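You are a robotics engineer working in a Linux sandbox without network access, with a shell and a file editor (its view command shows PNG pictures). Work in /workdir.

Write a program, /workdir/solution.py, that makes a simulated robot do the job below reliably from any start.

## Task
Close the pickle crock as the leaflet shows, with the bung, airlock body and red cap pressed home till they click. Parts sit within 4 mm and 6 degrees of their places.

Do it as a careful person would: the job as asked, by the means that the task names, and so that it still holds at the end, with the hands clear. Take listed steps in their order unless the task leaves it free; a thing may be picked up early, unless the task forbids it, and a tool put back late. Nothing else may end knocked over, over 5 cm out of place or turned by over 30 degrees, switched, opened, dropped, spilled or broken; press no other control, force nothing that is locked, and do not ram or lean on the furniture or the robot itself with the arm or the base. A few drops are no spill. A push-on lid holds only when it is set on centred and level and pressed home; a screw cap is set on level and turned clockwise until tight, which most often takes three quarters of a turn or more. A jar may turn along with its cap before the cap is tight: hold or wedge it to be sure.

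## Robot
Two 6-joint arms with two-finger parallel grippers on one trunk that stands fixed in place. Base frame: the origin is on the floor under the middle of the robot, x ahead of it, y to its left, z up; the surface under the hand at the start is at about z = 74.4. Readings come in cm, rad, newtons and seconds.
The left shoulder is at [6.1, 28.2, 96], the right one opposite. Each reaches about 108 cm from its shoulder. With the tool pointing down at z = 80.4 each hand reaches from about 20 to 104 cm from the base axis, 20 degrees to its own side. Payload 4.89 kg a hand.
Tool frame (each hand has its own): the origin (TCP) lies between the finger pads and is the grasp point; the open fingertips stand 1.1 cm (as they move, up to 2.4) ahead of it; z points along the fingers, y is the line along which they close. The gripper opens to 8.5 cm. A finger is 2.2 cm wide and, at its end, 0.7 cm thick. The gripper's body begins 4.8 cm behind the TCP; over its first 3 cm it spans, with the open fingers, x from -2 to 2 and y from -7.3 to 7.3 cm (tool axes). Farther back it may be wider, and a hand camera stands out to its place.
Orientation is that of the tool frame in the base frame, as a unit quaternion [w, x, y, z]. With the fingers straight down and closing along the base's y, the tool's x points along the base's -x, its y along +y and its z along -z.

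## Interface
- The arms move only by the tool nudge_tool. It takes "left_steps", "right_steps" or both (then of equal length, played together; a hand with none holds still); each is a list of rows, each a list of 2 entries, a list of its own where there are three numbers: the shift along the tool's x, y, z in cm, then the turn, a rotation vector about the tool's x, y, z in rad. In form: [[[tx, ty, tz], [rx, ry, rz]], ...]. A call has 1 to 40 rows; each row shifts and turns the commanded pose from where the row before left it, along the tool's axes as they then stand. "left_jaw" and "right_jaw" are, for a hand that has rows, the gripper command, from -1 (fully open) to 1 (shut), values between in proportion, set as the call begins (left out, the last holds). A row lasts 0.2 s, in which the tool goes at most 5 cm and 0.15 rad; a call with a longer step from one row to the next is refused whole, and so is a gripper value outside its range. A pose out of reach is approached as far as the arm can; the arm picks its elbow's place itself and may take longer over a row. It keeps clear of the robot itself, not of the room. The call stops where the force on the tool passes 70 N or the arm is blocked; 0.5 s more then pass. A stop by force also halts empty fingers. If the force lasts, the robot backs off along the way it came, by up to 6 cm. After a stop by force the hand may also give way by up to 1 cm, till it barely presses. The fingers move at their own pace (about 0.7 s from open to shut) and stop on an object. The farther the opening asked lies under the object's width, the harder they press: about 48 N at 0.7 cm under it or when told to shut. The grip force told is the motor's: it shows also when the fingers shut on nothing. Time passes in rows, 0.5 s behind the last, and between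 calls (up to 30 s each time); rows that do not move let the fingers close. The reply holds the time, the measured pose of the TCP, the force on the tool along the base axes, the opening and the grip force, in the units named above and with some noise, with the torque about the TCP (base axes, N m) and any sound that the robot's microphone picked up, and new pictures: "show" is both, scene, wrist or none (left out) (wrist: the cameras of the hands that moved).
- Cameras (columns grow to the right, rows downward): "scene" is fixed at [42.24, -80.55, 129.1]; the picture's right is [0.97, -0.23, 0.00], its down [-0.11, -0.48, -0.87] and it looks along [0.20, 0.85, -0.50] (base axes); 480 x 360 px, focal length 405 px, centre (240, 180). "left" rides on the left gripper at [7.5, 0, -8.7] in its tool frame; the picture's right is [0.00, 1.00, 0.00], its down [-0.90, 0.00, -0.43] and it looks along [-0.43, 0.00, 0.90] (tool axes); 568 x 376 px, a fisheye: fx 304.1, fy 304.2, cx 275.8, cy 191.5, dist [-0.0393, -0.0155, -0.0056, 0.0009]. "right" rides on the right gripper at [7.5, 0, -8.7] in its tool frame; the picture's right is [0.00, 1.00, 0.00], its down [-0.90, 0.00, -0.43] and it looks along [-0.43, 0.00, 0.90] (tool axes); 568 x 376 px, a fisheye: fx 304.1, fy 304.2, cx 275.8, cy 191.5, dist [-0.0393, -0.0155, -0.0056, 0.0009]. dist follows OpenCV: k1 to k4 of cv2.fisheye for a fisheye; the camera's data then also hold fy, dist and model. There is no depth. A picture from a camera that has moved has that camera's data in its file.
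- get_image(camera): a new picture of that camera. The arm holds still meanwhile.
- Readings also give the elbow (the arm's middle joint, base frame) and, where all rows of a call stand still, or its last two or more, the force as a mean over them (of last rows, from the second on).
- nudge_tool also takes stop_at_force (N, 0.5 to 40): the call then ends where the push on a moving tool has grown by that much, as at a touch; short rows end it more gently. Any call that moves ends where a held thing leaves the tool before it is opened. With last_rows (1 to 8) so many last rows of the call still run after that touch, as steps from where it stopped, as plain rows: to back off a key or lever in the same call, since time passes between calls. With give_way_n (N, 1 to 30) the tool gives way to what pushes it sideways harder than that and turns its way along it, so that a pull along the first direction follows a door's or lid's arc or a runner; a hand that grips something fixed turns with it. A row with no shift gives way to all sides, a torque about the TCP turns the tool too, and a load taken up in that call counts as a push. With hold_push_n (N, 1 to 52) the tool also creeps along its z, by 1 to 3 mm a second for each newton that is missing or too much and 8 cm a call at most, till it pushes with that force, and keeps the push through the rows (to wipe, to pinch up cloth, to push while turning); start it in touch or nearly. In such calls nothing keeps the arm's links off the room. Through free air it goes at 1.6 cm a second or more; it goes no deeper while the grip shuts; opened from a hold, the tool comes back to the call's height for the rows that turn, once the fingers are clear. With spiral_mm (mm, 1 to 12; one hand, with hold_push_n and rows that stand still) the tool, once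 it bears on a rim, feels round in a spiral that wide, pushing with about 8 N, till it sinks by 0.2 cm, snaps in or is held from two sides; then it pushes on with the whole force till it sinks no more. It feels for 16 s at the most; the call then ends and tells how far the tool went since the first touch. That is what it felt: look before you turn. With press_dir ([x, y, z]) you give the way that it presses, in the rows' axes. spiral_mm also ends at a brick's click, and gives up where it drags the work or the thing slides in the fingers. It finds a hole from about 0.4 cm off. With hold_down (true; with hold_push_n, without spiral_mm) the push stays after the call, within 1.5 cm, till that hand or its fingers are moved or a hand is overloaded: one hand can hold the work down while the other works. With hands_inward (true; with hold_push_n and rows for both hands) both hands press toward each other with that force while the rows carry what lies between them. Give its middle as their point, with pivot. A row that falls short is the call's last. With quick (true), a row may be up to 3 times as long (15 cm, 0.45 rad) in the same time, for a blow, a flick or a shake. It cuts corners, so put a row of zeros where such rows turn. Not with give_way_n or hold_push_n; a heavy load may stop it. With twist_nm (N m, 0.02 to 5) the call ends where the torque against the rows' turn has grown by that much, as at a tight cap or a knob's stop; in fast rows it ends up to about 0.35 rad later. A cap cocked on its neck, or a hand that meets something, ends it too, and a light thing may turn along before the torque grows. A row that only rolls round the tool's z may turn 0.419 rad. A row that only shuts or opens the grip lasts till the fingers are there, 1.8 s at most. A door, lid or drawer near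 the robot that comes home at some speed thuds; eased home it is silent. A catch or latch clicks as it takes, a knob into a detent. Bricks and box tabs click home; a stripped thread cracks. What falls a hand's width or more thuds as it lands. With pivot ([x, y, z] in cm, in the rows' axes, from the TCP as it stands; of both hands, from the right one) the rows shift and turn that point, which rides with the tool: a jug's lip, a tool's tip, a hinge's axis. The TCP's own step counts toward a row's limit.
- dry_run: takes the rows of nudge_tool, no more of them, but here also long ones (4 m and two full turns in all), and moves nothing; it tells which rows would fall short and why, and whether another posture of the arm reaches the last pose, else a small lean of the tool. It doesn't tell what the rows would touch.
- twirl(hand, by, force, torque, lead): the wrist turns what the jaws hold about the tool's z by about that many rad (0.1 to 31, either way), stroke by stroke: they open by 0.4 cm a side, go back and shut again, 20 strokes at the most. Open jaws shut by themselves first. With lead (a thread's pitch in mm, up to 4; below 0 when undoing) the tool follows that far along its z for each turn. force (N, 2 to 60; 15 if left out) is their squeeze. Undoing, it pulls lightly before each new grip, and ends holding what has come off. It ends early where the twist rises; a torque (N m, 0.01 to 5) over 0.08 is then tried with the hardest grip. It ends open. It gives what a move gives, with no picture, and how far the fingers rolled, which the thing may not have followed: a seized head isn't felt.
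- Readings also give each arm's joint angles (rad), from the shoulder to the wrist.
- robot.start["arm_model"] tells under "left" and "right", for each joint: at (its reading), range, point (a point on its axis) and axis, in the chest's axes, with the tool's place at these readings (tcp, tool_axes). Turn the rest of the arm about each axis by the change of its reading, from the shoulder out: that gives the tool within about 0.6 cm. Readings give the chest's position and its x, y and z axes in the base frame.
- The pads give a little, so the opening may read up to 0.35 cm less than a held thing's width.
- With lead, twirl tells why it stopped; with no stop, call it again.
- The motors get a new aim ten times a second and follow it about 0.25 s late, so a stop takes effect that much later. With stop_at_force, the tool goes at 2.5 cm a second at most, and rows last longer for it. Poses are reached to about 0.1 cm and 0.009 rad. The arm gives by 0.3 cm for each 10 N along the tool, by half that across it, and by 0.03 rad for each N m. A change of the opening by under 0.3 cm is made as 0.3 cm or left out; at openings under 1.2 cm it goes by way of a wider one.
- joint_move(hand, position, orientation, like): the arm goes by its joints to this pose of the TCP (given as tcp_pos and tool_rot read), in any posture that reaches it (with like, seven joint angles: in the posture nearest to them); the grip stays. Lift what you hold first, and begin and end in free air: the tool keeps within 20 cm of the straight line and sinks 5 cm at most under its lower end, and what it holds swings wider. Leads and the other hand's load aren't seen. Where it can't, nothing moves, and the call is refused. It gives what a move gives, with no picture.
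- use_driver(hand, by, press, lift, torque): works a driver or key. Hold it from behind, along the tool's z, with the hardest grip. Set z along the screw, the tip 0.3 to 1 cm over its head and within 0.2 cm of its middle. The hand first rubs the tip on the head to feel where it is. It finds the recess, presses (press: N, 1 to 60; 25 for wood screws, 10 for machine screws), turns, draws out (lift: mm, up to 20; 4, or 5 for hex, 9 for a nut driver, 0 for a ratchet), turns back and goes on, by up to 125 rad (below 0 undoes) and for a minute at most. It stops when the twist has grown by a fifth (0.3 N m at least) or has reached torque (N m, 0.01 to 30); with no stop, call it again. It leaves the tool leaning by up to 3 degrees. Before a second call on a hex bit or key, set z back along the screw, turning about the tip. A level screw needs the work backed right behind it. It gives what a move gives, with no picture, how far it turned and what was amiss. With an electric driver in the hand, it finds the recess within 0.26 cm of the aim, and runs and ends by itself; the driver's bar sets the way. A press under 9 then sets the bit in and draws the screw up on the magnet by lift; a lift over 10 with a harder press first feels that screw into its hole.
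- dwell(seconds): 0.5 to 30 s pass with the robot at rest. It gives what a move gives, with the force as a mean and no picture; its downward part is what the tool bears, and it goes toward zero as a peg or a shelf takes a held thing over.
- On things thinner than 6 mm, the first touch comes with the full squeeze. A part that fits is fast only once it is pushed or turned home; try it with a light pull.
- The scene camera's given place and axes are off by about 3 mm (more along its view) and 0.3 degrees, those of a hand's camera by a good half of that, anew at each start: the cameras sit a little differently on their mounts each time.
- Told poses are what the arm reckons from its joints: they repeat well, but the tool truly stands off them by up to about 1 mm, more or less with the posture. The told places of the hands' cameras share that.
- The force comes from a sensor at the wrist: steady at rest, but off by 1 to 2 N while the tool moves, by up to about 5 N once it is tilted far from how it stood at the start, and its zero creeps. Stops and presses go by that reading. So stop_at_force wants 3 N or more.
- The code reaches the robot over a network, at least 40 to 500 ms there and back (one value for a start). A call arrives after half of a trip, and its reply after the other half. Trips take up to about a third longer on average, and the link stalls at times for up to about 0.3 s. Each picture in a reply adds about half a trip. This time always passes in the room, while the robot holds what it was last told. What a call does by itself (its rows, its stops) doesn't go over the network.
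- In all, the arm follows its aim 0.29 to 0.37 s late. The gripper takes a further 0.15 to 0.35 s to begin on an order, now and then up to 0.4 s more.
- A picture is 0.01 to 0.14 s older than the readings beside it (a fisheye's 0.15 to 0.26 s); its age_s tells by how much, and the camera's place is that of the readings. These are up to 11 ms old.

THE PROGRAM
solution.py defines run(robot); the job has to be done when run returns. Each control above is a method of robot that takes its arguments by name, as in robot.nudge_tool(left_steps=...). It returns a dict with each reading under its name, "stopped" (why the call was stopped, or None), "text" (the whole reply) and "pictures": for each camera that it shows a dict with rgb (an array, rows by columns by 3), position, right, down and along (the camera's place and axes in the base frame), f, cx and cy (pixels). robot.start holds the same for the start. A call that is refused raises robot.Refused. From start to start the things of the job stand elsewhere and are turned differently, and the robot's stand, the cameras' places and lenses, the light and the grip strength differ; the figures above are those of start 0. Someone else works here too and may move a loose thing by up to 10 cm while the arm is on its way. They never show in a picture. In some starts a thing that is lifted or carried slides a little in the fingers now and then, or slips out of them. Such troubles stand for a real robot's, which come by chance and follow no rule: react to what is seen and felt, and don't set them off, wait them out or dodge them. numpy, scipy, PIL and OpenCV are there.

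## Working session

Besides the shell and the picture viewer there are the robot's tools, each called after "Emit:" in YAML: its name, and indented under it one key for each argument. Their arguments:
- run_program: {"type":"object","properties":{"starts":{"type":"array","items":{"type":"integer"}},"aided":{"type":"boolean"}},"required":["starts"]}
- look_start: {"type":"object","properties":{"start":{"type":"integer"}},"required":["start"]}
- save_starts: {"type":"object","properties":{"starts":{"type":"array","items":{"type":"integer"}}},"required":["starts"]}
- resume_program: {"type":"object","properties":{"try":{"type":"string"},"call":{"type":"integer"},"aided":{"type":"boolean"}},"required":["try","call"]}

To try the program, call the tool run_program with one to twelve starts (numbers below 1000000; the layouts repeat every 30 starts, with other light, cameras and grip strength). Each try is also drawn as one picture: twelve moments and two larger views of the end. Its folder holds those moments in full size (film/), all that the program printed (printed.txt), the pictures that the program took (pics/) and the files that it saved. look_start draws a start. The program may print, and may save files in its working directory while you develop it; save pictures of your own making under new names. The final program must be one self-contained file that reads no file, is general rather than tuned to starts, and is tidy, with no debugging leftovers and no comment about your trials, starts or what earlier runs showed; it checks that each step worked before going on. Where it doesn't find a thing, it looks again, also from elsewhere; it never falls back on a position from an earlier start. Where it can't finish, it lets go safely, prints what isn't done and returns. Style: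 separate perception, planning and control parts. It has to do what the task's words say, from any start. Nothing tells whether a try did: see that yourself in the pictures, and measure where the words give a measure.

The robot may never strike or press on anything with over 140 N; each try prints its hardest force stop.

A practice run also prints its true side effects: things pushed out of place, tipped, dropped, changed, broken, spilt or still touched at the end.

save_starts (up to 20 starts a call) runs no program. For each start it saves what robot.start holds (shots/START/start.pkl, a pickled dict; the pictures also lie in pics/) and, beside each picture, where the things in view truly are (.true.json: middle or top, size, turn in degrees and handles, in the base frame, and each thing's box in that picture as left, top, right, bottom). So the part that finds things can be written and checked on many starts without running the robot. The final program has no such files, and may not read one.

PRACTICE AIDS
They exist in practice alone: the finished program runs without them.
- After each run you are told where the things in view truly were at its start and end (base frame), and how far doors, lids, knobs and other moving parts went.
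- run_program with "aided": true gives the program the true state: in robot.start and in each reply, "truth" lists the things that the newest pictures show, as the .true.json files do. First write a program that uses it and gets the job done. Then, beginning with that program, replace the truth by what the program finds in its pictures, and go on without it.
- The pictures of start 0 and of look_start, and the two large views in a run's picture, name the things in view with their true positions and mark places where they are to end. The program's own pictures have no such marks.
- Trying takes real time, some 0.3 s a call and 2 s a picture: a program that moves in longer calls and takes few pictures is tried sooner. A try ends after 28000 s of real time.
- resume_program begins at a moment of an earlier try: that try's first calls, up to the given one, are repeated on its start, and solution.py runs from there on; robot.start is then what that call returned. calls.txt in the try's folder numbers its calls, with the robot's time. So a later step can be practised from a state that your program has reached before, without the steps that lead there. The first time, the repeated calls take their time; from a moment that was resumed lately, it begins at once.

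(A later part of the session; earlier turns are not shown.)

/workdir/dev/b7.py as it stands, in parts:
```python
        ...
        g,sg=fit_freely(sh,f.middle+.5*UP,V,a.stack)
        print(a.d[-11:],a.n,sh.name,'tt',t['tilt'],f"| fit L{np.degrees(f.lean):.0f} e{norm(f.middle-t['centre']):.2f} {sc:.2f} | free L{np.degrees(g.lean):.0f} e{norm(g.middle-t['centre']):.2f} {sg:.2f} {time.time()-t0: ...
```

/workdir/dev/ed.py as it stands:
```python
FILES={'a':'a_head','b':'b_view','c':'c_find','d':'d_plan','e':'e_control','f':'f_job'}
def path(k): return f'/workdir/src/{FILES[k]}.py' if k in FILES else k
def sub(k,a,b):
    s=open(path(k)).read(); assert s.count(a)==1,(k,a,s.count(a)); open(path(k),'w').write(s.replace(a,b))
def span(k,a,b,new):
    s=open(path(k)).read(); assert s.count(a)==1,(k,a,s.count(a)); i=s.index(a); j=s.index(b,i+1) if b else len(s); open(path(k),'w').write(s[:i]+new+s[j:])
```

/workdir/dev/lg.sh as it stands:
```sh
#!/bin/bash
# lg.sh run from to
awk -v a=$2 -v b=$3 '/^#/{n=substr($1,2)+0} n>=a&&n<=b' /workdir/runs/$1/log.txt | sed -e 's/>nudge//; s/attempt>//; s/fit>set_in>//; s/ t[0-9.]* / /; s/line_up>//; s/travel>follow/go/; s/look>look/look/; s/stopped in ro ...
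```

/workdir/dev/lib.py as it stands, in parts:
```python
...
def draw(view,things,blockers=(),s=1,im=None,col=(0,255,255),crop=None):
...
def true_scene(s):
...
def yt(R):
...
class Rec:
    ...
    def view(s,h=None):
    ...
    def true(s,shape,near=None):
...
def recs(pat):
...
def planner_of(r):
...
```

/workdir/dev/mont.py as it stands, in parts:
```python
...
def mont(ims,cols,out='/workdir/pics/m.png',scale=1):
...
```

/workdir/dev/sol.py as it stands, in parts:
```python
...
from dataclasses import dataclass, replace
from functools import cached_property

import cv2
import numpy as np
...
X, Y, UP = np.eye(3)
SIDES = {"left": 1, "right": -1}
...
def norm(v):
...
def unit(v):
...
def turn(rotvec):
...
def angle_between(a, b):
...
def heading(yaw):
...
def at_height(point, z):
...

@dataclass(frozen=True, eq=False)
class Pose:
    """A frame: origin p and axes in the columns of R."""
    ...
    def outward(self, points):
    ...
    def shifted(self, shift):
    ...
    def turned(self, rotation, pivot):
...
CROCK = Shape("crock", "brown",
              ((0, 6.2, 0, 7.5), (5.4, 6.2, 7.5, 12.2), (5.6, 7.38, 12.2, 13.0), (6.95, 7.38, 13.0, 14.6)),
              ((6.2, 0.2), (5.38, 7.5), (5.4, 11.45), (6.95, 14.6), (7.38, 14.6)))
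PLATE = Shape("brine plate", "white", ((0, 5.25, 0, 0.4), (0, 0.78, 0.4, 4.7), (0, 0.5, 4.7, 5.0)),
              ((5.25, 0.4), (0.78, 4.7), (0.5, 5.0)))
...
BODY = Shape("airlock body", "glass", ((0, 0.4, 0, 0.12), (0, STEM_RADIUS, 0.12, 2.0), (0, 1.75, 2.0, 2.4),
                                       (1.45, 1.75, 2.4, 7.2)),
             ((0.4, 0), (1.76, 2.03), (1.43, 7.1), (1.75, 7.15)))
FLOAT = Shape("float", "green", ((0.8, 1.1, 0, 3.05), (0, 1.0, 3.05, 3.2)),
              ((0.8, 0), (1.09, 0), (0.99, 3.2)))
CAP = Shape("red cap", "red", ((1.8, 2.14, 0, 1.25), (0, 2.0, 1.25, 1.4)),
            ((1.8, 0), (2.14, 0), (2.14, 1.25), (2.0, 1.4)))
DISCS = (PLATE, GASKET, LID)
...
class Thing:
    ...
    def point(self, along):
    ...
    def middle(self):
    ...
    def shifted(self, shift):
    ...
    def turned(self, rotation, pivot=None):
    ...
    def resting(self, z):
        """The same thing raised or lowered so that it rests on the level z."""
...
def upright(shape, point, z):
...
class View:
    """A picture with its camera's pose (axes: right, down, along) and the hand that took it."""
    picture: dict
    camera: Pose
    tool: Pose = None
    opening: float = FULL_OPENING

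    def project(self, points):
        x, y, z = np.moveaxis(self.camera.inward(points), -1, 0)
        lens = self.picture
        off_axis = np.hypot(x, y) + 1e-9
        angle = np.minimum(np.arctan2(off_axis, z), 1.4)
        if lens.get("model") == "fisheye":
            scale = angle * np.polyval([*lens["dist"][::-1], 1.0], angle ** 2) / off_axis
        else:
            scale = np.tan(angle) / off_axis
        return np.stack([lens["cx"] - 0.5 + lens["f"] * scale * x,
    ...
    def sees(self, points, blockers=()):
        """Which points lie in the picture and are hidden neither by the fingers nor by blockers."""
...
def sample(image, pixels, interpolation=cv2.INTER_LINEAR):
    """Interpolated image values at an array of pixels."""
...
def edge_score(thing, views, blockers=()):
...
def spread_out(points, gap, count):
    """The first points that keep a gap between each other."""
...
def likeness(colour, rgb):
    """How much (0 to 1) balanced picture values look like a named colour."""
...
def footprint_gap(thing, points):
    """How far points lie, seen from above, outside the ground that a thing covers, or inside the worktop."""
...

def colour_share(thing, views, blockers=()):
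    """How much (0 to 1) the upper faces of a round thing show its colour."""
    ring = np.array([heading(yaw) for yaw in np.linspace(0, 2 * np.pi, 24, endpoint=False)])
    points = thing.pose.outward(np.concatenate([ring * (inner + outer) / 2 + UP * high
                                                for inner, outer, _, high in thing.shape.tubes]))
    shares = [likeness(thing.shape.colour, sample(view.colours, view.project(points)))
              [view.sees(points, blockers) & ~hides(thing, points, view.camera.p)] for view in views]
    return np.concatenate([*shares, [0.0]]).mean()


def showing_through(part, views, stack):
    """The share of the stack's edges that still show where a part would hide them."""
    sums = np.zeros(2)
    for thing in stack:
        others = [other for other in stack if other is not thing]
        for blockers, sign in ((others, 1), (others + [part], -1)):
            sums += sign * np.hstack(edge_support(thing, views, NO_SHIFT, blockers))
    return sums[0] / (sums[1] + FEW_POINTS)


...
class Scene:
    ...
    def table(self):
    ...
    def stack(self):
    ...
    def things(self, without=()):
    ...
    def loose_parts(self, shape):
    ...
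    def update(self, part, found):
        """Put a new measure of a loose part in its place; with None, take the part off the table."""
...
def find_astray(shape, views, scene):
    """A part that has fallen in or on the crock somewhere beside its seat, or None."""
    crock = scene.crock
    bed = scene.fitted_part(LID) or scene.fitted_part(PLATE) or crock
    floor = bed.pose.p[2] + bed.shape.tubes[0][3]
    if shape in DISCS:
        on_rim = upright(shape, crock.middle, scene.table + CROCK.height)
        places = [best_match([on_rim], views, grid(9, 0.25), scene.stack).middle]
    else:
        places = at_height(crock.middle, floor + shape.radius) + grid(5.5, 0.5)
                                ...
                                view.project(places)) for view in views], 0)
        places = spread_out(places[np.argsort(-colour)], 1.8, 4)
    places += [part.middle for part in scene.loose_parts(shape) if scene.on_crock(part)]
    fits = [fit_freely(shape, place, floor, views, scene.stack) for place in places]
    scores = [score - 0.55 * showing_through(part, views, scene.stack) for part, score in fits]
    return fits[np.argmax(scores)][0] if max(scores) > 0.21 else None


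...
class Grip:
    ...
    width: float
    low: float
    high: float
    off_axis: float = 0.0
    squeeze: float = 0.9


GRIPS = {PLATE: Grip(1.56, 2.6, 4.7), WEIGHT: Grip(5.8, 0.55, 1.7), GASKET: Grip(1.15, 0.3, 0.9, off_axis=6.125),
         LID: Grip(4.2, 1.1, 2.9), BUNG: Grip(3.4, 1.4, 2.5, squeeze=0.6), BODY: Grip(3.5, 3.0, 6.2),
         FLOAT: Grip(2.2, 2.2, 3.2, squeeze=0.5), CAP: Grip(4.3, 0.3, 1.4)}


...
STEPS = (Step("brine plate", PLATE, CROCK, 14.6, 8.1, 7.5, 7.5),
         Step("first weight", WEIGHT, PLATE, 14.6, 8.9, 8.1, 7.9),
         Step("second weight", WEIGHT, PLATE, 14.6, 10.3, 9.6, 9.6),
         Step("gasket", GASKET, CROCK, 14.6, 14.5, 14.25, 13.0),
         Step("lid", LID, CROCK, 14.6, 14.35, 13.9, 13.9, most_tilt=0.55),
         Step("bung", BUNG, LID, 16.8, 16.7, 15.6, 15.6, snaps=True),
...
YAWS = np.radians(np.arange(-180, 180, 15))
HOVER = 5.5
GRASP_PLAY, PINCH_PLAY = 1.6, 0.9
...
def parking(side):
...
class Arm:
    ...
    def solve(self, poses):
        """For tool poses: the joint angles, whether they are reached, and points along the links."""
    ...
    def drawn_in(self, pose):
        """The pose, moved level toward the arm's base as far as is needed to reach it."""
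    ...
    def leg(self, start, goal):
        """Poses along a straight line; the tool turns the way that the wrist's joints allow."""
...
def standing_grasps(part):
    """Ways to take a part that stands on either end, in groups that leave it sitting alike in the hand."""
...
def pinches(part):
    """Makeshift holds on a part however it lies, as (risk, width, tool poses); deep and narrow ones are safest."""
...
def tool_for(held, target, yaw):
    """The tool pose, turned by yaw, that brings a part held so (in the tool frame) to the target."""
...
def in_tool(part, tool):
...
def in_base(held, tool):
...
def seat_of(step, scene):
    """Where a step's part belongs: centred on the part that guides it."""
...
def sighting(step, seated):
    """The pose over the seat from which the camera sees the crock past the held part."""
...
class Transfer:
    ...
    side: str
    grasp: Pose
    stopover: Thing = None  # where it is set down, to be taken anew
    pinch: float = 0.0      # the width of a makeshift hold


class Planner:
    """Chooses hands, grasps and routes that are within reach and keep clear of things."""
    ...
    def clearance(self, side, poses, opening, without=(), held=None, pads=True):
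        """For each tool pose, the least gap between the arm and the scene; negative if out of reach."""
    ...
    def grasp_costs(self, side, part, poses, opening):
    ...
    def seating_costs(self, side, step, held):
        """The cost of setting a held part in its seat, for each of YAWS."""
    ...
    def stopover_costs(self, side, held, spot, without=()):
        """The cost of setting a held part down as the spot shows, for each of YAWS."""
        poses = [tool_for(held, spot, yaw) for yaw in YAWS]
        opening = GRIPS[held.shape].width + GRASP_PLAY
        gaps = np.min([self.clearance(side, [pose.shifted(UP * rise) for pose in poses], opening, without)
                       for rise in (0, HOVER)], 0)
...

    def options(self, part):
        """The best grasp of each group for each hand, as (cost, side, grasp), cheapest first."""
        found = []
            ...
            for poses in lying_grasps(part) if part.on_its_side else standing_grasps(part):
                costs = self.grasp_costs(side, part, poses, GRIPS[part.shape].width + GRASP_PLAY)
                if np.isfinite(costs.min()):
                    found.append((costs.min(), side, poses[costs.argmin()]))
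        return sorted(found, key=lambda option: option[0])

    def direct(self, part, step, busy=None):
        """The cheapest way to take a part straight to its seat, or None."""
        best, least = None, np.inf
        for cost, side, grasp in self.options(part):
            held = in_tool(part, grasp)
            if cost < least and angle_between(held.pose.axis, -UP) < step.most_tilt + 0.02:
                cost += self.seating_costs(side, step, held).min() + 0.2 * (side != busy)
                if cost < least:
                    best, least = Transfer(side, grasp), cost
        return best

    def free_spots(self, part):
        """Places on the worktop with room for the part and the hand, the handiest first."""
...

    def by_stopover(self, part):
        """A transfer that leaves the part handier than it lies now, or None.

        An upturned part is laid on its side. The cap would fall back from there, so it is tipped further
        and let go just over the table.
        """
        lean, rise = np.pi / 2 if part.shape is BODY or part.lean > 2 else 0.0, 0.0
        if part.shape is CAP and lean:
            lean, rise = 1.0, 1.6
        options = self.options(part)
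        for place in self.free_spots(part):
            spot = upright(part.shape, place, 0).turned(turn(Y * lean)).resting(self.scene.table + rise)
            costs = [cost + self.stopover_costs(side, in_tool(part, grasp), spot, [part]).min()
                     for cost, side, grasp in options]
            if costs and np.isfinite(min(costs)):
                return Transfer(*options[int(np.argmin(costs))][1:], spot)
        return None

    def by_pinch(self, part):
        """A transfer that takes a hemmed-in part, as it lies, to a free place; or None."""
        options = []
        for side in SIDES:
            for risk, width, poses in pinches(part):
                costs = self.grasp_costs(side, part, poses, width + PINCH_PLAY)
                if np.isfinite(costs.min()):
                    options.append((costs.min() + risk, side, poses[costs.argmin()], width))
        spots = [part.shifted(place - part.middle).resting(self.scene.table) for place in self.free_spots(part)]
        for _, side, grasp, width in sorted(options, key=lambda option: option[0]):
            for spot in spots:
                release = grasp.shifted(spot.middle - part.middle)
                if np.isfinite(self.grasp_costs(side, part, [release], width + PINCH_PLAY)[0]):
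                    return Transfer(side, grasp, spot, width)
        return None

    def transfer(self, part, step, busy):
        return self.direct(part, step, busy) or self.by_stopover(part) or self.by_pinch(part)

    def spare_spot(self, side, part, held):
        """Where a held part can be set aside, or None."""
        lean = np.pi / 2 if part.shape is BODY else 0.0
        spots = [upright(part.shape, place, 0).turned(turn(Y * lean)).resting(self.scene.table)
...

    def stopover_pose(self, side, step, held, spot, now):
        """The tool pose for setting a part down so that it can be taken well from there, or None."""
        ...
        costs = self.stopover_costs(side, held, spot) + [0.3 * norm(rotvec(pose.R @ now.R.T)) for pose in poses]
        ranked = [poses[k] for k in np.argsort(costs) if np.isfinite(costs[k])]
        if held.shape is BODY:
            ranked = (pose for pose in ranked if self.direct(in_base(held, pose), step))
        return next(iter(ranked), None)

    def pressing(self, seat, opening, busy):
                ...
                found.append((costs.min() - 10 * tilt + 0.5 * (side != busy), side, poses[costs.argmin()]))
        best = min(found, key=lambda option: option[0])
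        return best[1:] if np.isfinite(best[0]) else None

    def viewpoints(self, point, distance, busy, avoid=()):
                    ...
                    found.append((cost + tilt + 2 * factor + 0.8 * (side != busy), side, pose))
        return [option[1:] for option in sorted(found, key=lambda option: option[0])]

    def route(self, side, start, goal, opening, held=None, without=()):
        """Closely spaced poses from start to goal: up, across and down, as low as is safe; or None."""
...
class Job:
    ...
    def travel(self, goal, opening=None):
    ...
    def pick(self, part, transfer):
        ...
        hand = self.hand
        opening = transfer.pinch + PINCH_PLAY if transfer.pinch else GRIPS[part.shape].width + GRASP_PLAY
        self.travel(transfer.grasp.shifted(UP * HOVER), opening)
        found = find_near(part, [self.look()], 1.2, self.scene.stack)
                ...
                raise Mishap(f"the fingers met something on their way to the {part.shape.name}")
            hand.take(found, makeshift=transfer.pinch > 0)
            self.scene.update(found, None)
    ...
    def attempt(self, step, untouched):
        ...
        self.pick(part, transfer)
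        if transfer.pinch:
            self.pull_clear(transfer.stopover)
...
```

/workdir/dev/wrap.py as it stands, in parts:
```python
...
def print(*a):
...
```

```bash
cd /workdir/dev; cat > /tmp/p.py <<'E'
from lib import *
A=recs('018_start21'); r=[a for a in A if a.n==134][0]
P=planner_of(r); sc=P.scene
print([(t.shape.name,t.middle) for t in sc.things()])
part=sc.loose_parts(FLOAT)[0]; st=STEPS[7]
tr=P.transfer(part,st,'right'); print(tr.side,tr.grasp.p,yt(tr.grasp.R),part.lean,tr.stopover and tr.stopover.middle)
goal=tr.grasp.shifted(UP*HOVER)
print(P.route(tr.side,parking(tr.side),goal,3.8) is not None)
print(P.clearance(tr.side,[parking(tr.side),goal]+[goal.shifted(UP*h) for h in range(2,34,2)],3.8))
print(P.arms[tr.side].solve([parking(tr.side),goal])[0])
for o in P.options(part): print(round(o[0],2),o[1],yt(o[2].R), P.seating_costs(o[1],st,in_tool(part,o[2])).min())
E
PYTHONPATH=. python /tmp/p.py; ./lg.sh 018_start21 141 152 150
```

```text
#141 l inspect>look_at>_t>go n18 [58.7, -25.63, 84.71] F [0.1, 0.6, 0.1] w 8.53 0.1 
#142 l inspect>look_at>look n2 [58.68, -25.61, 84.72] F [0.0, 0.5, 0.2] w 8.53 0.0 
 closely float@[ 57.26 -25.52 75.38] lean0 ERR[-0.04 -0.02 -0.12] tt0 sc0.47
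#143 l pick>_t>go n8 [57.24, -25.51, 83.85] F [0.1, 0.4, 0.8] w 3.81 0.0 
#144 l pick>look n2 [57.25, -25.51, 83.86] F [0.0, 0.5, 0.5] w 3.81 0.1 
 near float@[ 57.29 -25.54 75.38] lean0 ERR[-0.01 -0.04 -0.12] tt0 moved[ 0.03 -0.01 0. ] sc0.46
#145 l pick>move n1 [57.25, -25.53, 82.38] F [-0.1, 0.3, 0.4] w 3.81 0.1 
#146 l pick>lower n12 [57.22, -25.52, 78.36] F [-0.1, 0.2, 0.6] w 3.81 0.0 
#147 l pick>take n2 [57.22, -25.53, 78.36] F [0.0, 0.3, 0.7] w 2.24 29.3 
#148 l pick>rise n6 [57.21, -25.5, 83.84] F [0.0, 0.5, 0.0] w 2.24 29.2 
!!! INJECT askew float
#149 l fit>_si>_t>go n16 [74.65, 10.75, 103.73] F [-0.5, -0.1, 0.4] w 2.24 29.4 foot[-0.17 0.1 25.37]
#150 l fit>_si>look n2 [74.66, 10.76, 103.73] F [-0.2, 0.2, 0.5] w 2.24 29.8 foot[-0.16 0.11 25.37]
 in_hand float@[ 74.71 10.74 100.75] lean0 ERR[ 0.01 0.04 -0.05] tt0 moved[0. 0. 0.] sc0.44
 near crock@[74.9 10.64 81.08] lean0 ERR[ 0. 0.04 -0.12] tt0 moved[0.04 0.02 0. ] sc0.52
 near airlock body@[74.79 10.7 93.48] lean0 ERR[-0.01 0. -0.12] tt0 moved[-0.02 -0.07 0. ] sc0.54
#151 l fit>_si>move n1 [75.25, 10.24, 103.22] F [-0.2, 0.5, 0.6] w 2.24 30.3 foot[ 0.4 -0.42 24.86]
#152 l fit>_si>lower n16 [75.26, 10.25, 101.69] F [0.1, 0.7, 1.1] w 2.24 29.1 TOUCH7 foot[ 0.41 -0.41 23.33]Traceback (most recent call last):
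  File "/tmp/p.py", line 1, in <module>
    from lib import *
  File "/workdir/dev/lib.py", line 5, in <module>
    from sol import *
  File "/workdir/dev/sol.py", line 9, in <module>
    import cv2
ModuleNotFoundError: No module named 'cv2'
```

```bash
cd /workdir/dev; printf '#!/bin/bash\ncd /workdir/dev; PYTHONPATH=.:$PYTHONPATH python "${@:-/tmp/p.py}"\n' > py; chmod +x py; ./py
```

```text
[('crock', array([74.911, 10.594, 81.08 ])), ('brine plate', array([75.   , 10.585, 83.78 ])), ('weight', array([75.026, 10.595, 82.53 ])), ('weight', array([75.079, 10.581, 84.23 ])), ('gasket', array([74.989, 10.732, 87.23 ])), ('lid', array([74.827, 10.621, 89.13 ])), ('bung', array([74.855, 10.634, 90.63 ])), ('airlock body', array([74.826, 10.726, 93.48 ])), ('red cap', array([49.308, -0.528, 74.48 ])), ('float', array([ 57.189, -25.577,  75.38 ])), ('worktop', array([34.832, 12.612, 73.782])), ('leaflet', array([97.794,  4.176, 73.782])), ('airlock holder', array([ 72.   , -22.8  ,  74.982]))]
left [ 57.189 -25.577  78.362] y-45 t0 0.0 None
False
[ 1.578  1.744  1.569  1.417  1.29   1.191  1.121  1.086  1.092  1.149  1.276  1.513 -9.    -9.    -9.    -9.    -9.    -9.   ]
[[-0.375 -0.578  2.082  1.504  1.571 -0.375]
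 [ 0.764  1.008  0.836  1.844  1.571 -0.022]]
0.0 right y-0 t0 inf
0.26 right y-0 t10 0.49957744860306524
0.26 right y-0 t-10 0.07620762736733695
0.26 left y-45 t10 0.07616716620828176
0.34 left y-90 t-10 0.07617055595777693
0.35 left y-45 t0 1.4803487744604627e-05
0.52 right y-0 t20 0.5659907997494849
0.52 right y-0 t-20 0.3046715097303886
0.58 left y-90 t-20 0.30463416967513735
0.59 left y15 t20 0.3401031606228858
0.79 right y-0 t30 inf
0.79 right y-0 t-30 inf
0.81 left y-75 t-30 inf
0.88 left y30 t30 inf
0.99 right y-0 t38 inf
1.0 right y-0 t-38 inf
1.02 left y-75 t-38 inf
1.08 left y30 t38 inf
1.18 right y-0 t45 inf
1.18 right y-0 t-45 inf
1.18 left y-60 t-45 inf
1.31 right y-0 t-50 inf
1.31 left y-60 t-50 inf
1.35 left y30 t45 inf
```

```bash
cd /workdir/dev; cat >> /tmp/p.py <<'E'
print('----')
arm=P.arms['left']; start=parking('left')
for height in (110,113):
    over=[arm.drawn_in(Pose(at_height(p.p,height),p.R)) for p in (start,goal)]
    corners=[start,*over,goal]; poses=[p for a,b in zip(corners,corners[1:]) for p in arm.leg(a,b)]
    print([o.p for o in over]); print(P.clearance('left',poses,3.8).round(1))
E
./py | sed -n '/----/,$p'
```

```text
----
[array([ 35.,  39., 110.]), array([ 55.378, -23.186, 110.   ])]
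[ 1.6  3.4  5.   6.5  7.8  8.8  9.7 10.4 10.9 11.2 11.4 11.5 11.4 11.3 11.  10.6 10.2  9.7  9.1  8.5  7.8  7.1  6.3  5.5  4.6  3.7  2.8  1.9  1.   0.4  0.1  0.1  0.3
  0.8  0.6  0.5  0.4  0.4  0.5  0.5  0.6  0.7  0.8  1.   1.1  1.3  1.5  1.7]
[array([ 35.,  39., 113.]), array([ 54.774, -22.389, 113.   ])]
[ 1.6  1.6  3.4  5.   6.4  7.7  8.8  9.6 10.3 10.9 11.3 11.5 11.6 11.5 11.4 11.2 10.8 10.4  9.9  9.4  8.8  8.1  7.4  6.6  5.8  4.9  4.   3.1  2.2  1.3  0.5  0.1  0.1
  0.3  0.9  0.6  0.4  0.3  0.3  0.3  0.3  0.4  0.5  0.6  0.7  0.9  1.1  1.3  1.5  1.7]
```

```bash
cd /workdir/dev; ./lg.sh 018_start21 153 175 170; python b5.py FLOAT 018_start21:156,158
```

```text
#153 l fit>_si>lower n12 [75.25, 10.24, 101.68] F [-0.4, 0.7, 1.7] w 2.24 29.7 TOUCH3 foot[ 0.4 -0.42 23.32]
#154 l fit>_si n1 [75.25, 10.24, 101.69] F [-0.1, 0.6, 0.8] w 3.23 0.0 foot[ 0.4 -0.42 23.33]
!!! Looking again: the float slipped out of the fingers.
#155 l again>look_at>_t>go n5 [74.87, 10.66, 108.75] F [0.1, 0.0, 0.7] w 8.53 0.2 
#156 l again>look_at>look n2 [74.87, 10.67, 108.74] F [0.2, 0.3, 0.5] w 8.53 0.0 
#157 l again>look_at>_t>go n14 [74.74, 10.72, 108.76] F [0.2, 0.2, 0.5] w 8.53 0.0 
#158 l again>look_at>look n2 [74.74, 10.71, 108.75] F [0.3, 0.4, 0.6] w 8.53 0.0 
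 near crock@[74.92 10.65 81.08] lean0 ERR[ 0.02 0.05 -0.12] tt0 moved[0.02 0.01 0. ] sc0.50
 on_crock None 
 astray None
#159 l again>park>_t>go n15 [34.99, 39.05, 109.96] F [0.3, 0.1, 0.5] w 8.53 0.1 
#160 l again>survey>move_together n11 [71.97, 39.01, 107.98] F [-0.3, 0.0, 0.6] w 8.53 0.1 
#161 l again>survey>move_together n8 [72.0, 13.97, 107.97] F [-0.1, 0.7, 0.5] w 8.53 0.0 
#162 l again>survey>move_together n9 [46.01, 13.96, 108.0] F [0.1, 0.4, 0.4] w 8.53 0.1 
#163 l again>survey>move_together n8 [46.01, 39.01, 108.02] F [-0.2, -0.2, 0.3] w 8.53 0.1 
#164 l again>survey>move_together n5 [34.98, 38.97, 110.01] F [0.2, 0.4, 0.3] w 8.53 0.1 
 read_scene table 73.78 crock[74.9 10.6]; plate[75. 10.6]; eight[75. 10.6]; eight[75. 10.6]; asket[75. 10.8]; lid[74.8 10.7]; bung[74.8 10.7]; body[74.8 10.7]; d cap[49.3
#165 l again>search>look_at>_t>go n23 [84.6, 17.06, 91.58] F [0.1, 0.3, 0.3] w 8.53 0.1 
#166 l again>search>look_at>look n2 [84.6, 17.07, 91.6] F [0.2, 0.3, 0.1] w 8.53 0.0 
#167 l again>search>look_at>_t>go n19 [100.79, 38.75, 88.24] F [-1.7, 1.6, -0.2] w 8.53 0.1 
#168 l again>search>look_at>look n2 [100.78, 38.73, 88.29] F [-1.6, 1.3, -0.2] w 8.53 0.2 
#169 l again>search>look_at>_t>go n16 [78.14, -4.08, 97.27] F [-1.3, 1.1, 0.5] w 8.53 0.0 
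#170 l again>search>look_at>look n2 [78.13, -4.11, 97.27] F [-1.4, 0.9, 0.4] w 8.53 0.1 
#171 l again>search>look_at>_t>go n21 [91.23, 61.55, 90.5] F [-1.0, 0.5, 0.6] w 8.53 0.1 
#172 l again>search>look_at>look n2 [91.23, 61.54, 90.48] F [-0.9, 0.5, 0.2] w 8.53 0.0 
!!! Looking again: the float is not to be seen.
#173 l again>look_at>_t>go n19 [74.76, 10.64, 108.76] F [0.1, 0.5, 0.6] w 8.53 0.1 
#174 l again>look_at>look n2 [74.78, 10.62, 108.72] F [-0.1, 0.3, 0.5] w 8.53 0.1 
#175 l again>look_at>_t>go n14 [74.8, 10.61, 108.76] F [0.1, 0.7, 0.0] w 8.53 0.0 
156 [74.6, 11.2, 97.8] 158.0 54 _again>look_at>look>look>nudge
158 [74.6, 11.2, 97.8] 158.0 54 _again>look_at>look>look>nudge
```

View /workdir/pics/m.png

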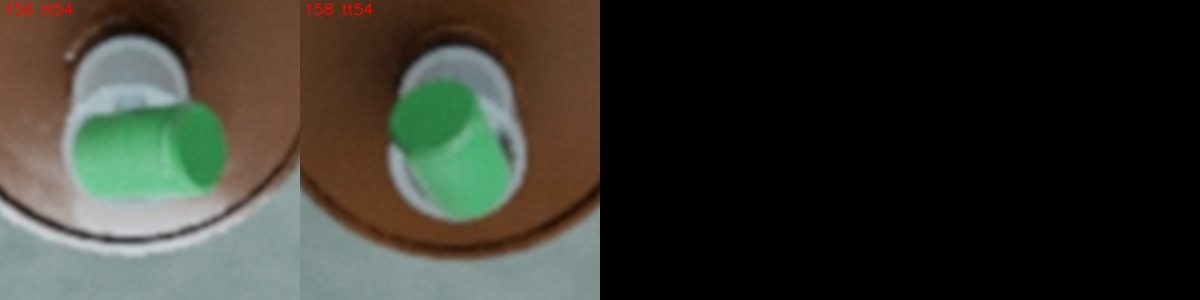

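```bash
cd /workdir/dev; cat > /tmp/p.py <<'E'
from ed import *
sub('c','''        places = spread_out(places[np.argsort(-colour)], 1.8, 4)
''','''        top = max(part.point(part.shape.height)[2] for part in scene.fitted)
        places = [at_height(crock.middle, top + 0.8), *spread_out(places[np.argsort(-colour)], 1.8, 4)]
''')
E
./py; cat > b8.py <<'E'
from lib import *
ims=[]
FIT=[]
_ff=sol.fit_freely
def ff(*a):
    r=_ff(*a); FIT.append(r); return r
sol.fit_freely=ff
for pat in sys.argv[1:]:
  A=recs(pat); seen=set()
  for a,b in zip(A,A[1:]):
    if 'again>look_at' in a.who and 'again>look_at' in b.who and a.d==b.d:
        sh=[s.shape for s in STEPS if s.name==a.step][0]
        t=a.true(sh,a.stack[0].middle+[3,-3,4]); there=t is not None and norm((t['centre']-a.stack[0].middle)[:2])<7.6
        key=(a.d,sh,there and tuple(t['centre']))
        if key in seen: continue
        seen.add(key); V=[a.view(),b.view()]; t0=time.time(); FIT.clear(); sc=planner_of(b).scene
        g=find_astray(sh,V,sc)
        print(a.d[-11:],a.n,sh.name,f"tt{t['tilt']} d{(t['centre']-a.stack[0].middle).round(1)}" if there else 'absent','|',
              f"L{np.degrees(g.lean):.0f} e{norm(g.middle-t['centre']) if there else 99:.2f} sc{edge_score(g,V,sc.stack):.2f} col{colour_share(g,V,sc.stack):.2f} thr{showing_through(g,V,sc.stack):.2f}" if g else 'None',f"{time.time()-t0:.0f}s")
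        if g and (not there or norm(g.middle-t['centre'])>.5): ims+=[draw(v,[g],a.stack,s=1.5 if sh in DISCS else 2.5,crop=300) for v in V]
if ims: mont(ims,4)
E
python b8.py '018*' '017*' '016*'
```

```text
018_start12 211 float tt55 d[-0.3 -0.3 16.7] | L56 e0.10 sc0.44 col0.98 thr0.16 8s
018_start21 156 float tt54 d[-0.3  0.6 16.7] | L56 e0.09 sc0.48 col0.98 thr0.17 8s
018_start25 30 weight absent | None 7s
018_start25 83 gasket absent | None 2s
018_start25 138 bung tt0 d[-0.1 -0.  10.6] | L1 e0.10 sc0.55 col0.98 thr0.10 13s
018_start25 192 float absent | None 11s
/018_start4 184 red cap absent | None 15s
/018_start8 16 brine plate absent | None 1s
/018_start9 63 gasket tt6 d[0.  0.1 6.9] | L7 e0.12 sc0.57 col0.96 thr0.37 2s
/018_start9 172 float tt53 d[ 0.1  0.4 16.7] | L88 e8.54 sc0.36 col0.00 thr0.02 7s
/018_start9 214 float tt55 d[ 0.1  0.4 16.6] | L56 e0.17 sc0.43 col0.99 thr0.18 8s
017_start14 208 float absent | L101 e99.00 sc0.34 col0.00 thr0.24 11s
017_start17 113 bung absent | None 12s
017_start17 284 red cap absent | None 12s
017_start18 175 float absent | None 10s
017_start20 110 bung absent | None 12s
/017_start3 171 float absent | L109 e99.00 sc0.32 col0.00 thr0.11 11s
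/017_start3 226 red cap absent | None 13s
/017_start3 363 red cap tt179 d[-0.5  0.1 16.8] | L179 e0.22 sc0.41 col0.00 thr0.16 11s
/017_start3 398 red cap tt180 d[-0.9 -0.3 16.8] | L178 e0.25 sc0.42 col0.00 thr0.10 12s
/017_start3 405 red cap tt110 d[-2.9  0.8  9.8] | L106 e0.23 sc0.45 col0.00 thr0.07 15s
/017_start7 136 airlock body absent | None 14s
/017_start7 259 red cap absent | None 15s
/017_start7 456 red cap tt180 d[ 0.1 -0.  16.8] | L178 e0.08 sc0.45 col0.00 thr0.17 9s
/016_start0 23 brine plate tt0 d[ 0.1 -0.2  2.7] | None 1s
/016_start0 55 weight tt0 d[-0.1 -0.2  1.6] | L1 e0.25 sc0.52 col0.98 thr0.03 8s
/016_start0 100 lid tt0 d[ 6.3 -3.3  8.8] | L1 e0.11 sc0.46 col0.56 thr0.03 2s
016_start11 19 brine plate tt0 d[0.  0.2 2.8] | None 1s
016_start11 31 weight absent | None 6s
016_start11 118 bung absent | None 10s
016_start11 164 bung tt180 d[-0.1 -0.  10.8] | L179 e0.09 sc0.40 col0.00 thr0.08 11s
016_start13 43 weight absent | None 7s
016_start13 144 bung absent | None 11s
/016_start2 71 weight tt117 d[ 1.4 -3.1  3.6] | L64 e0.29 sc0.38 col0.67 thr0.09 7s
/016_start6 19 brine plate tt0 d[ 0.  -0.1  2.8] | None 1s
/016_start6 32 weight absent | None 6s
/016_start6 135 bung absent | None 11s
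/016_start9 35 weight tt90 d[0.8 1.5 3.6] | L90 e0.17 sc0.37 col0.00 thr0.03 9s
```

```bash
cd /workdir/dev; cat > /tmp/p.py <<'E'
from ed import *
span('c','def colour_share','def showing_through','''def colour_share(thing, views, blockers=()):
    """How much (0 to 1) a round thing's colour shows where the thing is taken to be."""
    ring = np.array([heading(yaw) for yaw in np.linspace(0, 2 * np.pi, 24, endpoint=False)])
    points = thing.pose.outward(np.concatenate([ring * (inner + outer) / 2 + UP * high
                                                for inner, outer, _, high in thing.shape.tubes]))
    shares = [likeness(thing.shape.colour, sample(view.colours, view.project(points)))[view.sees(points, blockers)]
              for view in views]
    return np.concatenate([*shares, [0.0]]).mean()


''')
sub('c','''    scores = [score - 0.55 * showing_through(part, views, scene.stack) for part, score in fits]
''','''    scores = [(score - 0.55 * showing_through(part, views, scene.stack))
              * (colour_share(part, views, scene.stack) > 0.2) for part, score in fits]
''')
E
./py; python b8.py '018*' '017*' '016*' | grep -v 'absent | None'
```

```text
018_start12 211 float tt55 d[-0.3 -0.3 16.7] | L56 e0.10 sc0.44 col0.99 thr0.16 7s
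018_start21 156 float tt54 d[-0.3  0.6 16.7] | L56 e0.09 sc0.48 col0.99 thr0.17 6s
018_start25 138 bung tt0 d[-0.1 -0.  10.6] | L1 e0.10 sc0.55 col0.99 thr0.10 13s
/018_start9 63 gasket tt6 d[0.  0.1 6.9] | L7 e0.12 sc0.57 col0.96 thr0.37 2s
/018_start9 172 float tt53 d[ 0.1  0.4 16.7] | L55 e0.12 sc0.40 col0.99 thr0.17 7s
/018_start9 214 float tt55 d[ 0.1  0.4 16.6] | L56 e0.17 sc0.43 col0.99 thr0.18 8s
/017_start3 363 red cap tt179 d[-0.5  0.1 16.8] | L179 e0.22 sc0.41 col0.98 thr0.16 11s
/017_start3 398 red cap tt180 d[-0.9 -0.3 16.8] | L178 e0.25 sc0.42 col0.99 thr0.10 12s
/017_start3 405 red cap tt110 d[-2.9  0.8  9.8] | L106 e0.23 sc0.45 col0.96 thr0.07 15s
/017_start7 456 red cap tt180 d[ 0.1 -0.  16.8] | L178 e0.08 sc0.45 col0.99 thr0.17 12s
/016_start0 23 brine plate tt0 d[ 0.1 -0.2  2.7] | None 2s
/016_start0 55 weight tt0 d[-0.1 -0.2  1.6] | L1 e0.25 sc0.52 col0.99 thr0.03 10s
/016_start0 100 lid tt0 d[ 6.3 -3.3  8.8] | L1 e0.11 sc0.46 col0.54 thr0.03 2s
016_start11 19 brine plate tt0 d[0.  0.2 2.8] | None 1s
016_start11 164 bung tt180 d[-0.1 -0.  10.8] | L179 e0.09 sc0.40 col0.99 thr0.08 13s
/016_start2 71 weight tt117 d[ 1.4 -3.1  3.6] | L64 e0.29 sc0.38 col0.74 thr0.09 8s
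/016_start6 19 brine plate tt0 d[ 0.  -0.1  2.8] | None 1s
/016_start9 35 weight tt90 d[0.8 1.5 3.6] | L90 e0.17 sc0.37 col0.51 thr0.03 9s
```

```bash
cd /workdir/dev; cat > /tmp/p.py <<'E'
from ed import *
sub('a','from functools import cached_property\n','from functools import cached_property\nfrom itertools import chain\n')
sub('d','''    off_axis: float = 0.0
    squeeze: float = 0.9

''','''    off_axis: float = 0.0
    squeeze: float = 0.9

    @property
    def opening(self):
        return self.width + GRASP_PLAY

''')
sub('d','''    stopover: Thing = None  # where it is set down, to be taken anew
    pinch: float = 0.0      # the width of a makeshift hold
''','''    opening: float
    stopover: Thing = None   # where it is set down, to be taken anew
    makeshift: bool = False  # whether it is just pinched as it lies
''')
sub('d','''        opening = GRIPS[held.shape].width + GRASP_PLAY
        gaps''','''        opening = GRIPS[held.shape].opening
        gaps''')
sub('d','''poses, GRIPS[part.shape].width + GRASP_PLAY)
                if np.isfinite(costs.min()):
                    found.append((costs.min(), side, poses[costs.argmin()]))
        return sorted(found, key=lambda option: option[0])
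''','''poses, GRIPS[part.shape].opening)
                found.append((costs.min(), side, poses[costs.argmin()]))
        return cheapest_first(found)
''')
span('d','    def direct(self','    def free_spots','''    def direct(self, part, step, busy=None):
        """Transfers that take a part straight to its seat, the best first."""
        ways = []
        for cost, side, grasp in self.options(part):
            held = in_tool(part, grasp)
            if angle_between(held.pose.axis, -UP) < step.most_tilt + 0.02:
                ways.append((cost + self.seating_costs(side, step, held).min() + 0.2 * (side != busy), side, grasp))
        return [Transfer(side, grasp, GRIPS[part.shape].opening) for _, side, grasp in cheapest_first(ways)]

''')
span('d','    def by_stopover(self','    def spare_spot','''    def by_stopover(self, part):
        """Transfers that leave the part handier than it lies now.

        An upturned part is laid on its side. The cap would fall back from there, so it is tipped further
        and let go just over the table.
        """
        lean, rise = np.pi / 2 if part.shape is BODY or part.lean > 2 else 0.0, 0.0
        if part.shape is CAP and lean:
            lean, rise = 1.0, 1.6
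        options = self.options(part)
        for place in self.free_spots(part):
            spot = upright(part.shape, place, 0).turned(turn(Y * lean)).resting(self.scene.table + rise)
            ways = [(cost + self.stopover_costs(side, in_tool(part, grasp), spot, [part]).min(), side, grasp)
                    for cost, side, grasp in options]
            for _, side, grasp in cheapest_first(ways):
                yield Transfer(side, grasp, GRIPS[part.shape].opening, spot)

    def by_pinch(self, part):
        """Transfers that take a hemmed-in part, as it lies, to a free place."""
        options = []
        for side in SIDES:
            for risk, width, poses in pinches(part):
                costs = self.grasp_costs(side, part, poses, width + PINCH_PLAY)
                options.append((costs.min() + risk, side, poses[costs.argmin()], width + PINCH_PLAY))
        spots = [part.shifted(place - part.middle).resting(self.scene.table) for place in self.free_spots(part)]
        for _, side, grasp, opening in cheapest_first(options):
            for spot in spots:
                release = grasp.shifted(spot.middle - part.middle)
                if np.isfinite(self.grasp_costs(side, part, [release], opening)[0]):
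                    yield Transfer(side, grasp, opening, spot, makeshift=True)
                    break

    def transfer(self, part, step, busy):
        """The best transfer for which the hand has a clear way to the part, or None."""
        for transfer in chain(self.direct(part, step, busy), self.by_stopover(part), self.by_pinch(part)):
            if self.route(transfer.side, parking(transfer.side), transfer.grasp.shifted(UP * HOVER), transfer.opening):
                return transfer
        return None

''')
sub('d','''@dataclass(frozen=True, eq=False)
class Transfer:''','''def cheapest_first(options):
    """Those of the options (cost, ...) that are possible, by rising cost."""
    return sorted((option for option in options if np.isfinite(option[0])), key=lambda option: option[0])


@dataclass(frozen=True, eq=False)
class Transfer:''')
sub('d','''        ranked = [poses[k] for k in np.argsort(costs) if np.isfinite(costs[k])]
        if held.shape is BODY:
            ranked = (pose for pose in ranked if self.direct(in_base(held, pose), step))
        return next(iter(ranked), None)
''','''        return next((pose for _, pose in cheapest_first(zip(costs, poses))
                     if held.shape is not BODY or self.direct(in_base(held, pose), step)), None)
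''')
sub('d','''        best = min(found, key=lambda option: option[0])
        return best[1:] if np.isfinite(best[0]) else None
''','''        return next((option[1:] for option in cheapest_first(found)), None)
''')
sub('d','''        return [option[1:] for option in sorted(found, key=lambda option: option[0])]''','''        return [option[1:] for option in cheapest_first(found)]''')
span('d','    def route(self',None,'''    def courses(self, side, start, goal):
        """The corners of ways from start to goal: up, across and down, the plainest and lowest first.

        The way up or down may slant away from the crock or along the tool, the way across may swing toward the arm.
        """
        arm = self.arms[side]
        lowest = max(start.p[2], goal.p[2])
        home = at_height(arm.base * arm.mirror + 45 * X - 14 * SIDES[side] * Y, 0)
        for aside, back, detour in ((0, 0, 0), (5, 0, 0), (0, 10, 0), (0, 0, 0.4), (0, 0, 0.8)):
            ends = [pose.shifted(aside * unit(at_height(pose.p - self.scene.crock.middle, 0)) - back * pose.axis)
                    for pose in (start, goal)]
            for height in [lowest, *np.arange(lowest + 3, self.scene.table + 42, 3)]:
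                over = [arm.drawn_in(Pose(at_height(pose.p, height), pose.R)) for pose in ends]
                if detour:
                    via = (1 - detour) * (over[0].p + over[1].p) / 2 + detour * (home + UP * height)
                    over[1:1] = [Pose(via, start.R), Pose(via, goal.R)]
                yield [start, *over, goal]

    def route(self, side, start, goal, opening, held=None):
        """Closely spaced poses along the first course that keeps clear, or None."""
        arm = self.arms[side]
        ends = self.clearance(side, [start, goal], opening, held=held)
        for margin in (2.0, 0.6):
            for corners in self.courses(side, start, goal):
                poses = [pose for a, b in zip(corners, corners[1:]) for pose in arm.leg(a, b)]
                places = np.array([pose.p for pose in poses])
                needed = np.min([end - 0.15 + 0.1 * np.maximum(norm((places - pose.p)[:, :2]) - 1, 0)
                                 for end, pose in zip(ends, (start, goal))], 0).clip(-1, margin)
                rolls = arm.solve([start, *poses])[0][:, 5]
                if abs(np.diff(rolls)).max() < 1 and (self.clearance(side, poses, opening, held=held) > needed)[1:].all():
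                    return poses
        return None
''')
sub('f','''        opening = transfer.pinch + PINCH_PLAY if transfer.pinch else GRIPS[part.shape].width + GRASP_PLAY
        self.travel(transfer.grasp.shifted(UP * HOVER), opening)''','''        self.travel(transfer.grasp.shifted(UP * HOVER), transfer.opening)''')
sub('f','makeshift=transfer.pinch > 0','transfer.makeshift')
sub('f','if transfer.pinch:','if transfer.makeshift:')
E
./py; cat > /tmp/p.py <<'E'
from lib import *
A=recs('018_start21'); r=[a for a in A if a.n==134][0]
P=planner_of(r); sc=P.scene
part=sc.loose_parts(FLOAT)[0]; st=STEPS[7]; t0=time.time()
tr=P.transfer(part,st,'right'); print(tr.side,tr.grasp.p,yt(tr.grasp.R),part.lean,tr.stopover and tr.stopover.middle,time.time()-t0)
A=recs('018_start8'); r=[a for a in A if a.n==30][0]
P=planner_of(r); sc=P.scene
part=sc.loose_parts(PLATE)[0]; st=STEPS[0]
tr=P.transfer(part,st,'right'); held=in_tool(part,tr.grasp); sc.update(part,None)
yaw=YAWS[P.seating_costs(tr.side,st,held).argmin()]; t0=time.time()
R=P.route(tr.side,tr.grasp.shifted(UP*HOVER),sighting(st,tool_for(held,seat_of(st,sc),yaw)),1.55,held)
print(time.time()-t0,[p.p.round(1).tolist() for p in R[::2]],P.clearance(tr.side,R,1.55,held=held).round(1))
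E
./py; awk 'length>120{print FILENAME": "FNR": "length}' ../src/*.py
```

```text
right [ 57.189 -25.577  78.362] y-0 t0 0.0 [ 57.411 -21.906  75.38 ] 1.451829433441162
0.1792905330657959 [[69.6, 1.3, 85.9], [69.2, 2.5, 89.2], [68.7, 3.6, 92.5], [68.3, 4.8, 95.7], [69.0, 4.4, 97.4], [70.8, 2.4, 97.4], [72.5, 0.4, 97.4], [74.3, -1.6, 97.4], [76.0, -3.6, 97.4], [77.7, -5.7, 97.4], [79.5, -7.7, 97.4], [81.2, -9.7, 97.4], [78.0, -10.5, 97.4]] [2.2 2.8 2.6 2.9 3.5 4.2 5.3 6.7 5.8 4.9 4.2 3.9 3.9 3.9 3.9 3.9 3.9 3.8 3.9 3.8 3.9 3.9 3.9 3.9 3.9 3.9]
../src/d_plan.py: 483: 122
```

```bash
cd /workdir/dev; cat > /tmp/p.py <<'E'
from ed import *
sub('d','''        lowest = max(start.p[2], goal.p[2])
        home''','''        low, high = sorted((start.p[2], goal.p[2]))
        heights = [high, *np.arange(high + 3, self.scene.table + 42, 3), *np.arange(high - 5, low, -5)]
        outward = [unit(at_height(pose.p - self.scene.crock.middle, 0)) * (pose.p[2] < self.scene.table + CROCK.height)
                   for pose in (start, goal)]
        home''')
sub('d','''            ends = [pose.shifted(aside * unit(at_height(pose.p - self.scene.crock.middle, 0)) - back * pose.axis)
                    for pose in (start, goal)]
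            for height in [lowest, *np.arange(lowest + 3, self.scene.table + 42, 3)]:
''','''            ends = [pose.shifted(aside * out - back * pose.axis) for pose, out in zip((start, goal), outward)]
            for height in heights:
''')
sub('d','up, across and down, the plainest and lowest first.','up, across and down, the plainest first.')
sub('d','''                rolls = arm.solve([start, *poses])[0][:, 5]
                if abs(np.diff(rolls)).max() < 1 and (self.clearance(side, poses, opening, held=held) > needed)[1:].all():
''','''                smooth = abs(np.diff(arm.solve([start, *poses])[0][:, 5])).max() < 1
                if smooth and (self.clearance(side, poses, opening, held=held) > needed)[1:].all():
''')
E
./py; cat > b9.py <<'E'
from lib import *
# offline: plan every step on true scenes, with the whole scene and each part moved about
rng=np.random.default_rng(int(sys.argv[1])); MOVE=float(sys.argv[2])
for s in map(int,sys.argv[3:]):
    sc,start=true_scene(s); P=Planner(start); P.scene=sc; out=[]; busy='left'; t0=time.time()
    d=at_height(rng.normal(size=3),0)*1.5*(MOVE>0); sc.crock=sc.crock.shifted(d); sc.loose=[t.shifted(d) for t in sc.loose]; sc.fixtures=[t.shifted(d) for t in sc.fixtures]
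    here=parking(busy)
    for st in STEPS:
        if not sc.loose_parts(st.shape): sc.fitted.append(seat_of(st,sc)); continue
        part=sc.loose_parts(st.shape)[0]
        for _ in range(30*(MOVE>0)):
            q=part.shifted(heading(rng.uniform(0,7))*rng.uniform(0,MOVE))
            if min(footprint_gap(t,q.middle) for t in sc.things([part]))>max(q.shape.radius,3.6*q.on_its_side)+.5: part=sc.update(part,q); break
        for k in range(5):
            tr=P.transfer(part,st,busy)
            if tr is None: out.append(f'{st.name}:NONE{part.middle.round(0)}'); sc.update(part,None); break
            if tr.side!=busy:
                if not P.route(busy,here,parking(busy),8.5): out.append(st.name+':NOPARK')
                busy=tr.side; here=parking(busy)
            hov=tr.grasp.shifted(UP*HOVER)
            if not P.route(busy,here,hov,tr.opening): out.append(st.name+':NOWAYTO')
            held=in_tool(part,tr.grasp); sc.update(part,None); w=GRIPS[st.shape].width
            if tr.stopover:
                pose=tr.grasp.shifted(tr.stopover.middle-part.middle) if tr.makeshift else P.stopover_pose(busy,st,held,tr.stopover,hov)
                if pose is None: out.append(st.name+':NOROOM'); break
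                here=pose.shifted(UP*HOVER)
                if not P.route(busy,hov,here,w,held): out.append(st.name+':NOWAYSTOP')
                part=in_base(held,pose); sc.loose.append(part); out.append(st.name[-5:]+('~' if tr.makeshift else ''))
            else:
                here=sighting(st,tool_for(held,seat_of(st,sc),YAWS[P.seating_costs(busy,st,held).argmin()]))
                if not P.route(busy,hov,here,w,held): out.append(st.name+':NOWAYSEAT')
                break
        else: out.append('LOOP'); sc.update(part,None)
        sc.fitted.append(seat_of(st,sc))
    if out: print(s,*out,f'{time.time()-t0:.0f}s',flush=True)
E
(timeout 550 python b9.py 0 0 $(seq 0 39) > /tmp/o1 2>&1 &) ; sleep 2; timeout 550 python b9.py 1 10 $(seq 0 39); echo; sleep 20; cat /tmp/o1
```

```text
2 eight 4s
3  body 3s
5 bung 4s
6  body float 5s
8  body 4s
9 bung 5s
10 bung d cap 4s
12 eight eight  body~ float 7s
13 eight eight  body 9s
14 bung  body 5s
17  body float 5s
18  body 4s
19 float float float float float LOOP 8s
22 bung 4s
24 bung float 4s
26  body 4s
27 bung d cap 5s
28  body float 5s
32 eight 4s
33  body 3s
34 eight 4s
36  body 4s
38  body 4s
39 bung 5s

0 bung 4s
2 eight 4s
3  body 4s
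6  body 5s
7 bung 4s
8  body 4s
9 bung 4s
10 bung d cap 4s
12 eight eight  body 7s
14 bung  body 5s
17  body float 5s
18 bung  body 5s
22 bung 3s
24 bung 3s
26  body 4s
27 bung 4s
28 bung  body 5s
30 bung 4s
32 eight 4s
33  body 4s
36  body 5s
37 bung 4s
38  body 4s
39 bung 5s
```

```bash
cd /workdir/dev; cat > /tmp/p.py <<'E'
from lib import *
for s in range(30):
    sc,start=true_scene(s); P=Planner(start); P.scene=sc
    c0=sc.crock; row=[]
    for dx in (0,3,6,10):
        sc.crock=c0.shifted(X*dx); sc.fitted=[]; sc.loose=[]; r=''
        for st in STEPS:
            part=upright(st.shape,np.zeros(3),0); held=in_tool(part,standing_grasps(part)[0][0])
            ok=[np.isfinite(P.seating_costs(h,st,held).min()) for h in SIDES]
            r+='-lrb'[ok[0]+2*ok[1]]; sc.fitted.append(seat_of(st,sc))
        row.append(r)
    print(s,c0.middle.round(0),*row)
E
./py; grep -l "crock.*moved" /workdir/runs/*/printed.txt | head
```

```text
0 [64.  4. 82.] bbbbbbbbb bbbbbbbbb bbbbbbbbb bbbbbbbbb
1 [83. 29. 81.] lllllllll lllllllll lllllllll llllll---
2 [76. -4. 81.] bbbbbbbbb bbbbbbbrb bbbbbrrrr rrrbr----
3 [68.  0. 82.] bbbbbbbbb bbbbbbbbb bbbbbbbbb bbbbbbbbb
4 [ 67. -12.  81.] bbbbbbbbb bbbbbbbbb bbbbbbbrb bbbbbrrrr
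5 [ 66. -11.  82.] bbbbbbbbb bbbbbbbbb bbbbbbbbb bbbbbbrrr
6 [ 58. -20.  82.] bbbbbbbbb bbbbbbbbb bbbbbbbbb bbbbbbrrr
7 [78. 21. 81.] lllllllll lllllllll lllllllll lllllllll
8 [ 74. -12.  81.] bbbbbbbrr bbbbbrrrr rrrbrrrrr rrrbrrrrr
9 [72.  3. 81.] bbbbbbbbb bbbbbbbbb bbbbbbbbb bbbbbblll
10 [63. 14. 81.] bbbbbbbbb bbbbbbbbb bbbbbbbbb bbbbbblll
11 [57.  0. 82.] bbbbbbbbb bbbbbbbbb bbbbbbbbb bbbbbbbbb
12 [ 84. -18.  80.] rrrrrrrrr rrrrrrrrr rrrrrrr-- ---r-----
13 [55.  5. 82.] bbbbbbbbb bbbbbbbbb bbbbbbbbb bbbbbbbbb
14 [53.  4. 80.] bbbbbbbbb bbbbbbbbb bbbbbbbbb bbbbbbbbb
15 [ 72. -13.  82.] bbbbbbbrr bbbbbrrrr rrrbrrrrr rrrbrrrrr
16 [62.  8. 82.] bbbbbbbbb bbbbbbbbb bbbbbbbbb bbbbbbbbb
17 [63. -1. 82.] bbbbbbbbb bbbbbbbbb bbbbbbbbb bbbbbbbbb
18 [74. 14. 82.] bbbbbllll lllblllll lllblllll lllllllll
19 [81. -3. 81.] bbbbbbbrr brrbbrr-- r--br---- ---r-----
20 [67.  4. 81.] bbbbbbbbb bbbbbbbbb bbbbbbbbb bbbbbbbbb
21 [75. 11. 81.] bbbbbbbll bbbbbllll lllblllll lllblllll
22 [64. 12. 82.] bbbbbbbbb bbbbbbbbb bbbbbbbbb bbbbbbbll
23 [80. -4. 81.] bbbbbbbrr bbbbbrrrr rrrbrr--- ---b-----
24 [84. 11. 82.] lllblllll lllllll-- l--ll---- ---l-----
25 [77. -2. 81.] bbbbbbbbb bbbbbbbrr bbbbbrr-- r--b-----
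26 [77.  4. 81.] bbbbbbbbb bbbbbbbll bllbbll-l l--bl----
27 [84. 11. 82.] lllblllll lllllll-- l--l----- ---l-----
28 [70. 10. 81.] bbbbbbbbb bbbbbbbbb bbbbbblll lllblllll
29 [74. -6. 81.] bbbbbbbbb bbbbbbbrb bbbbbrrrr rrrbrrr-r
```

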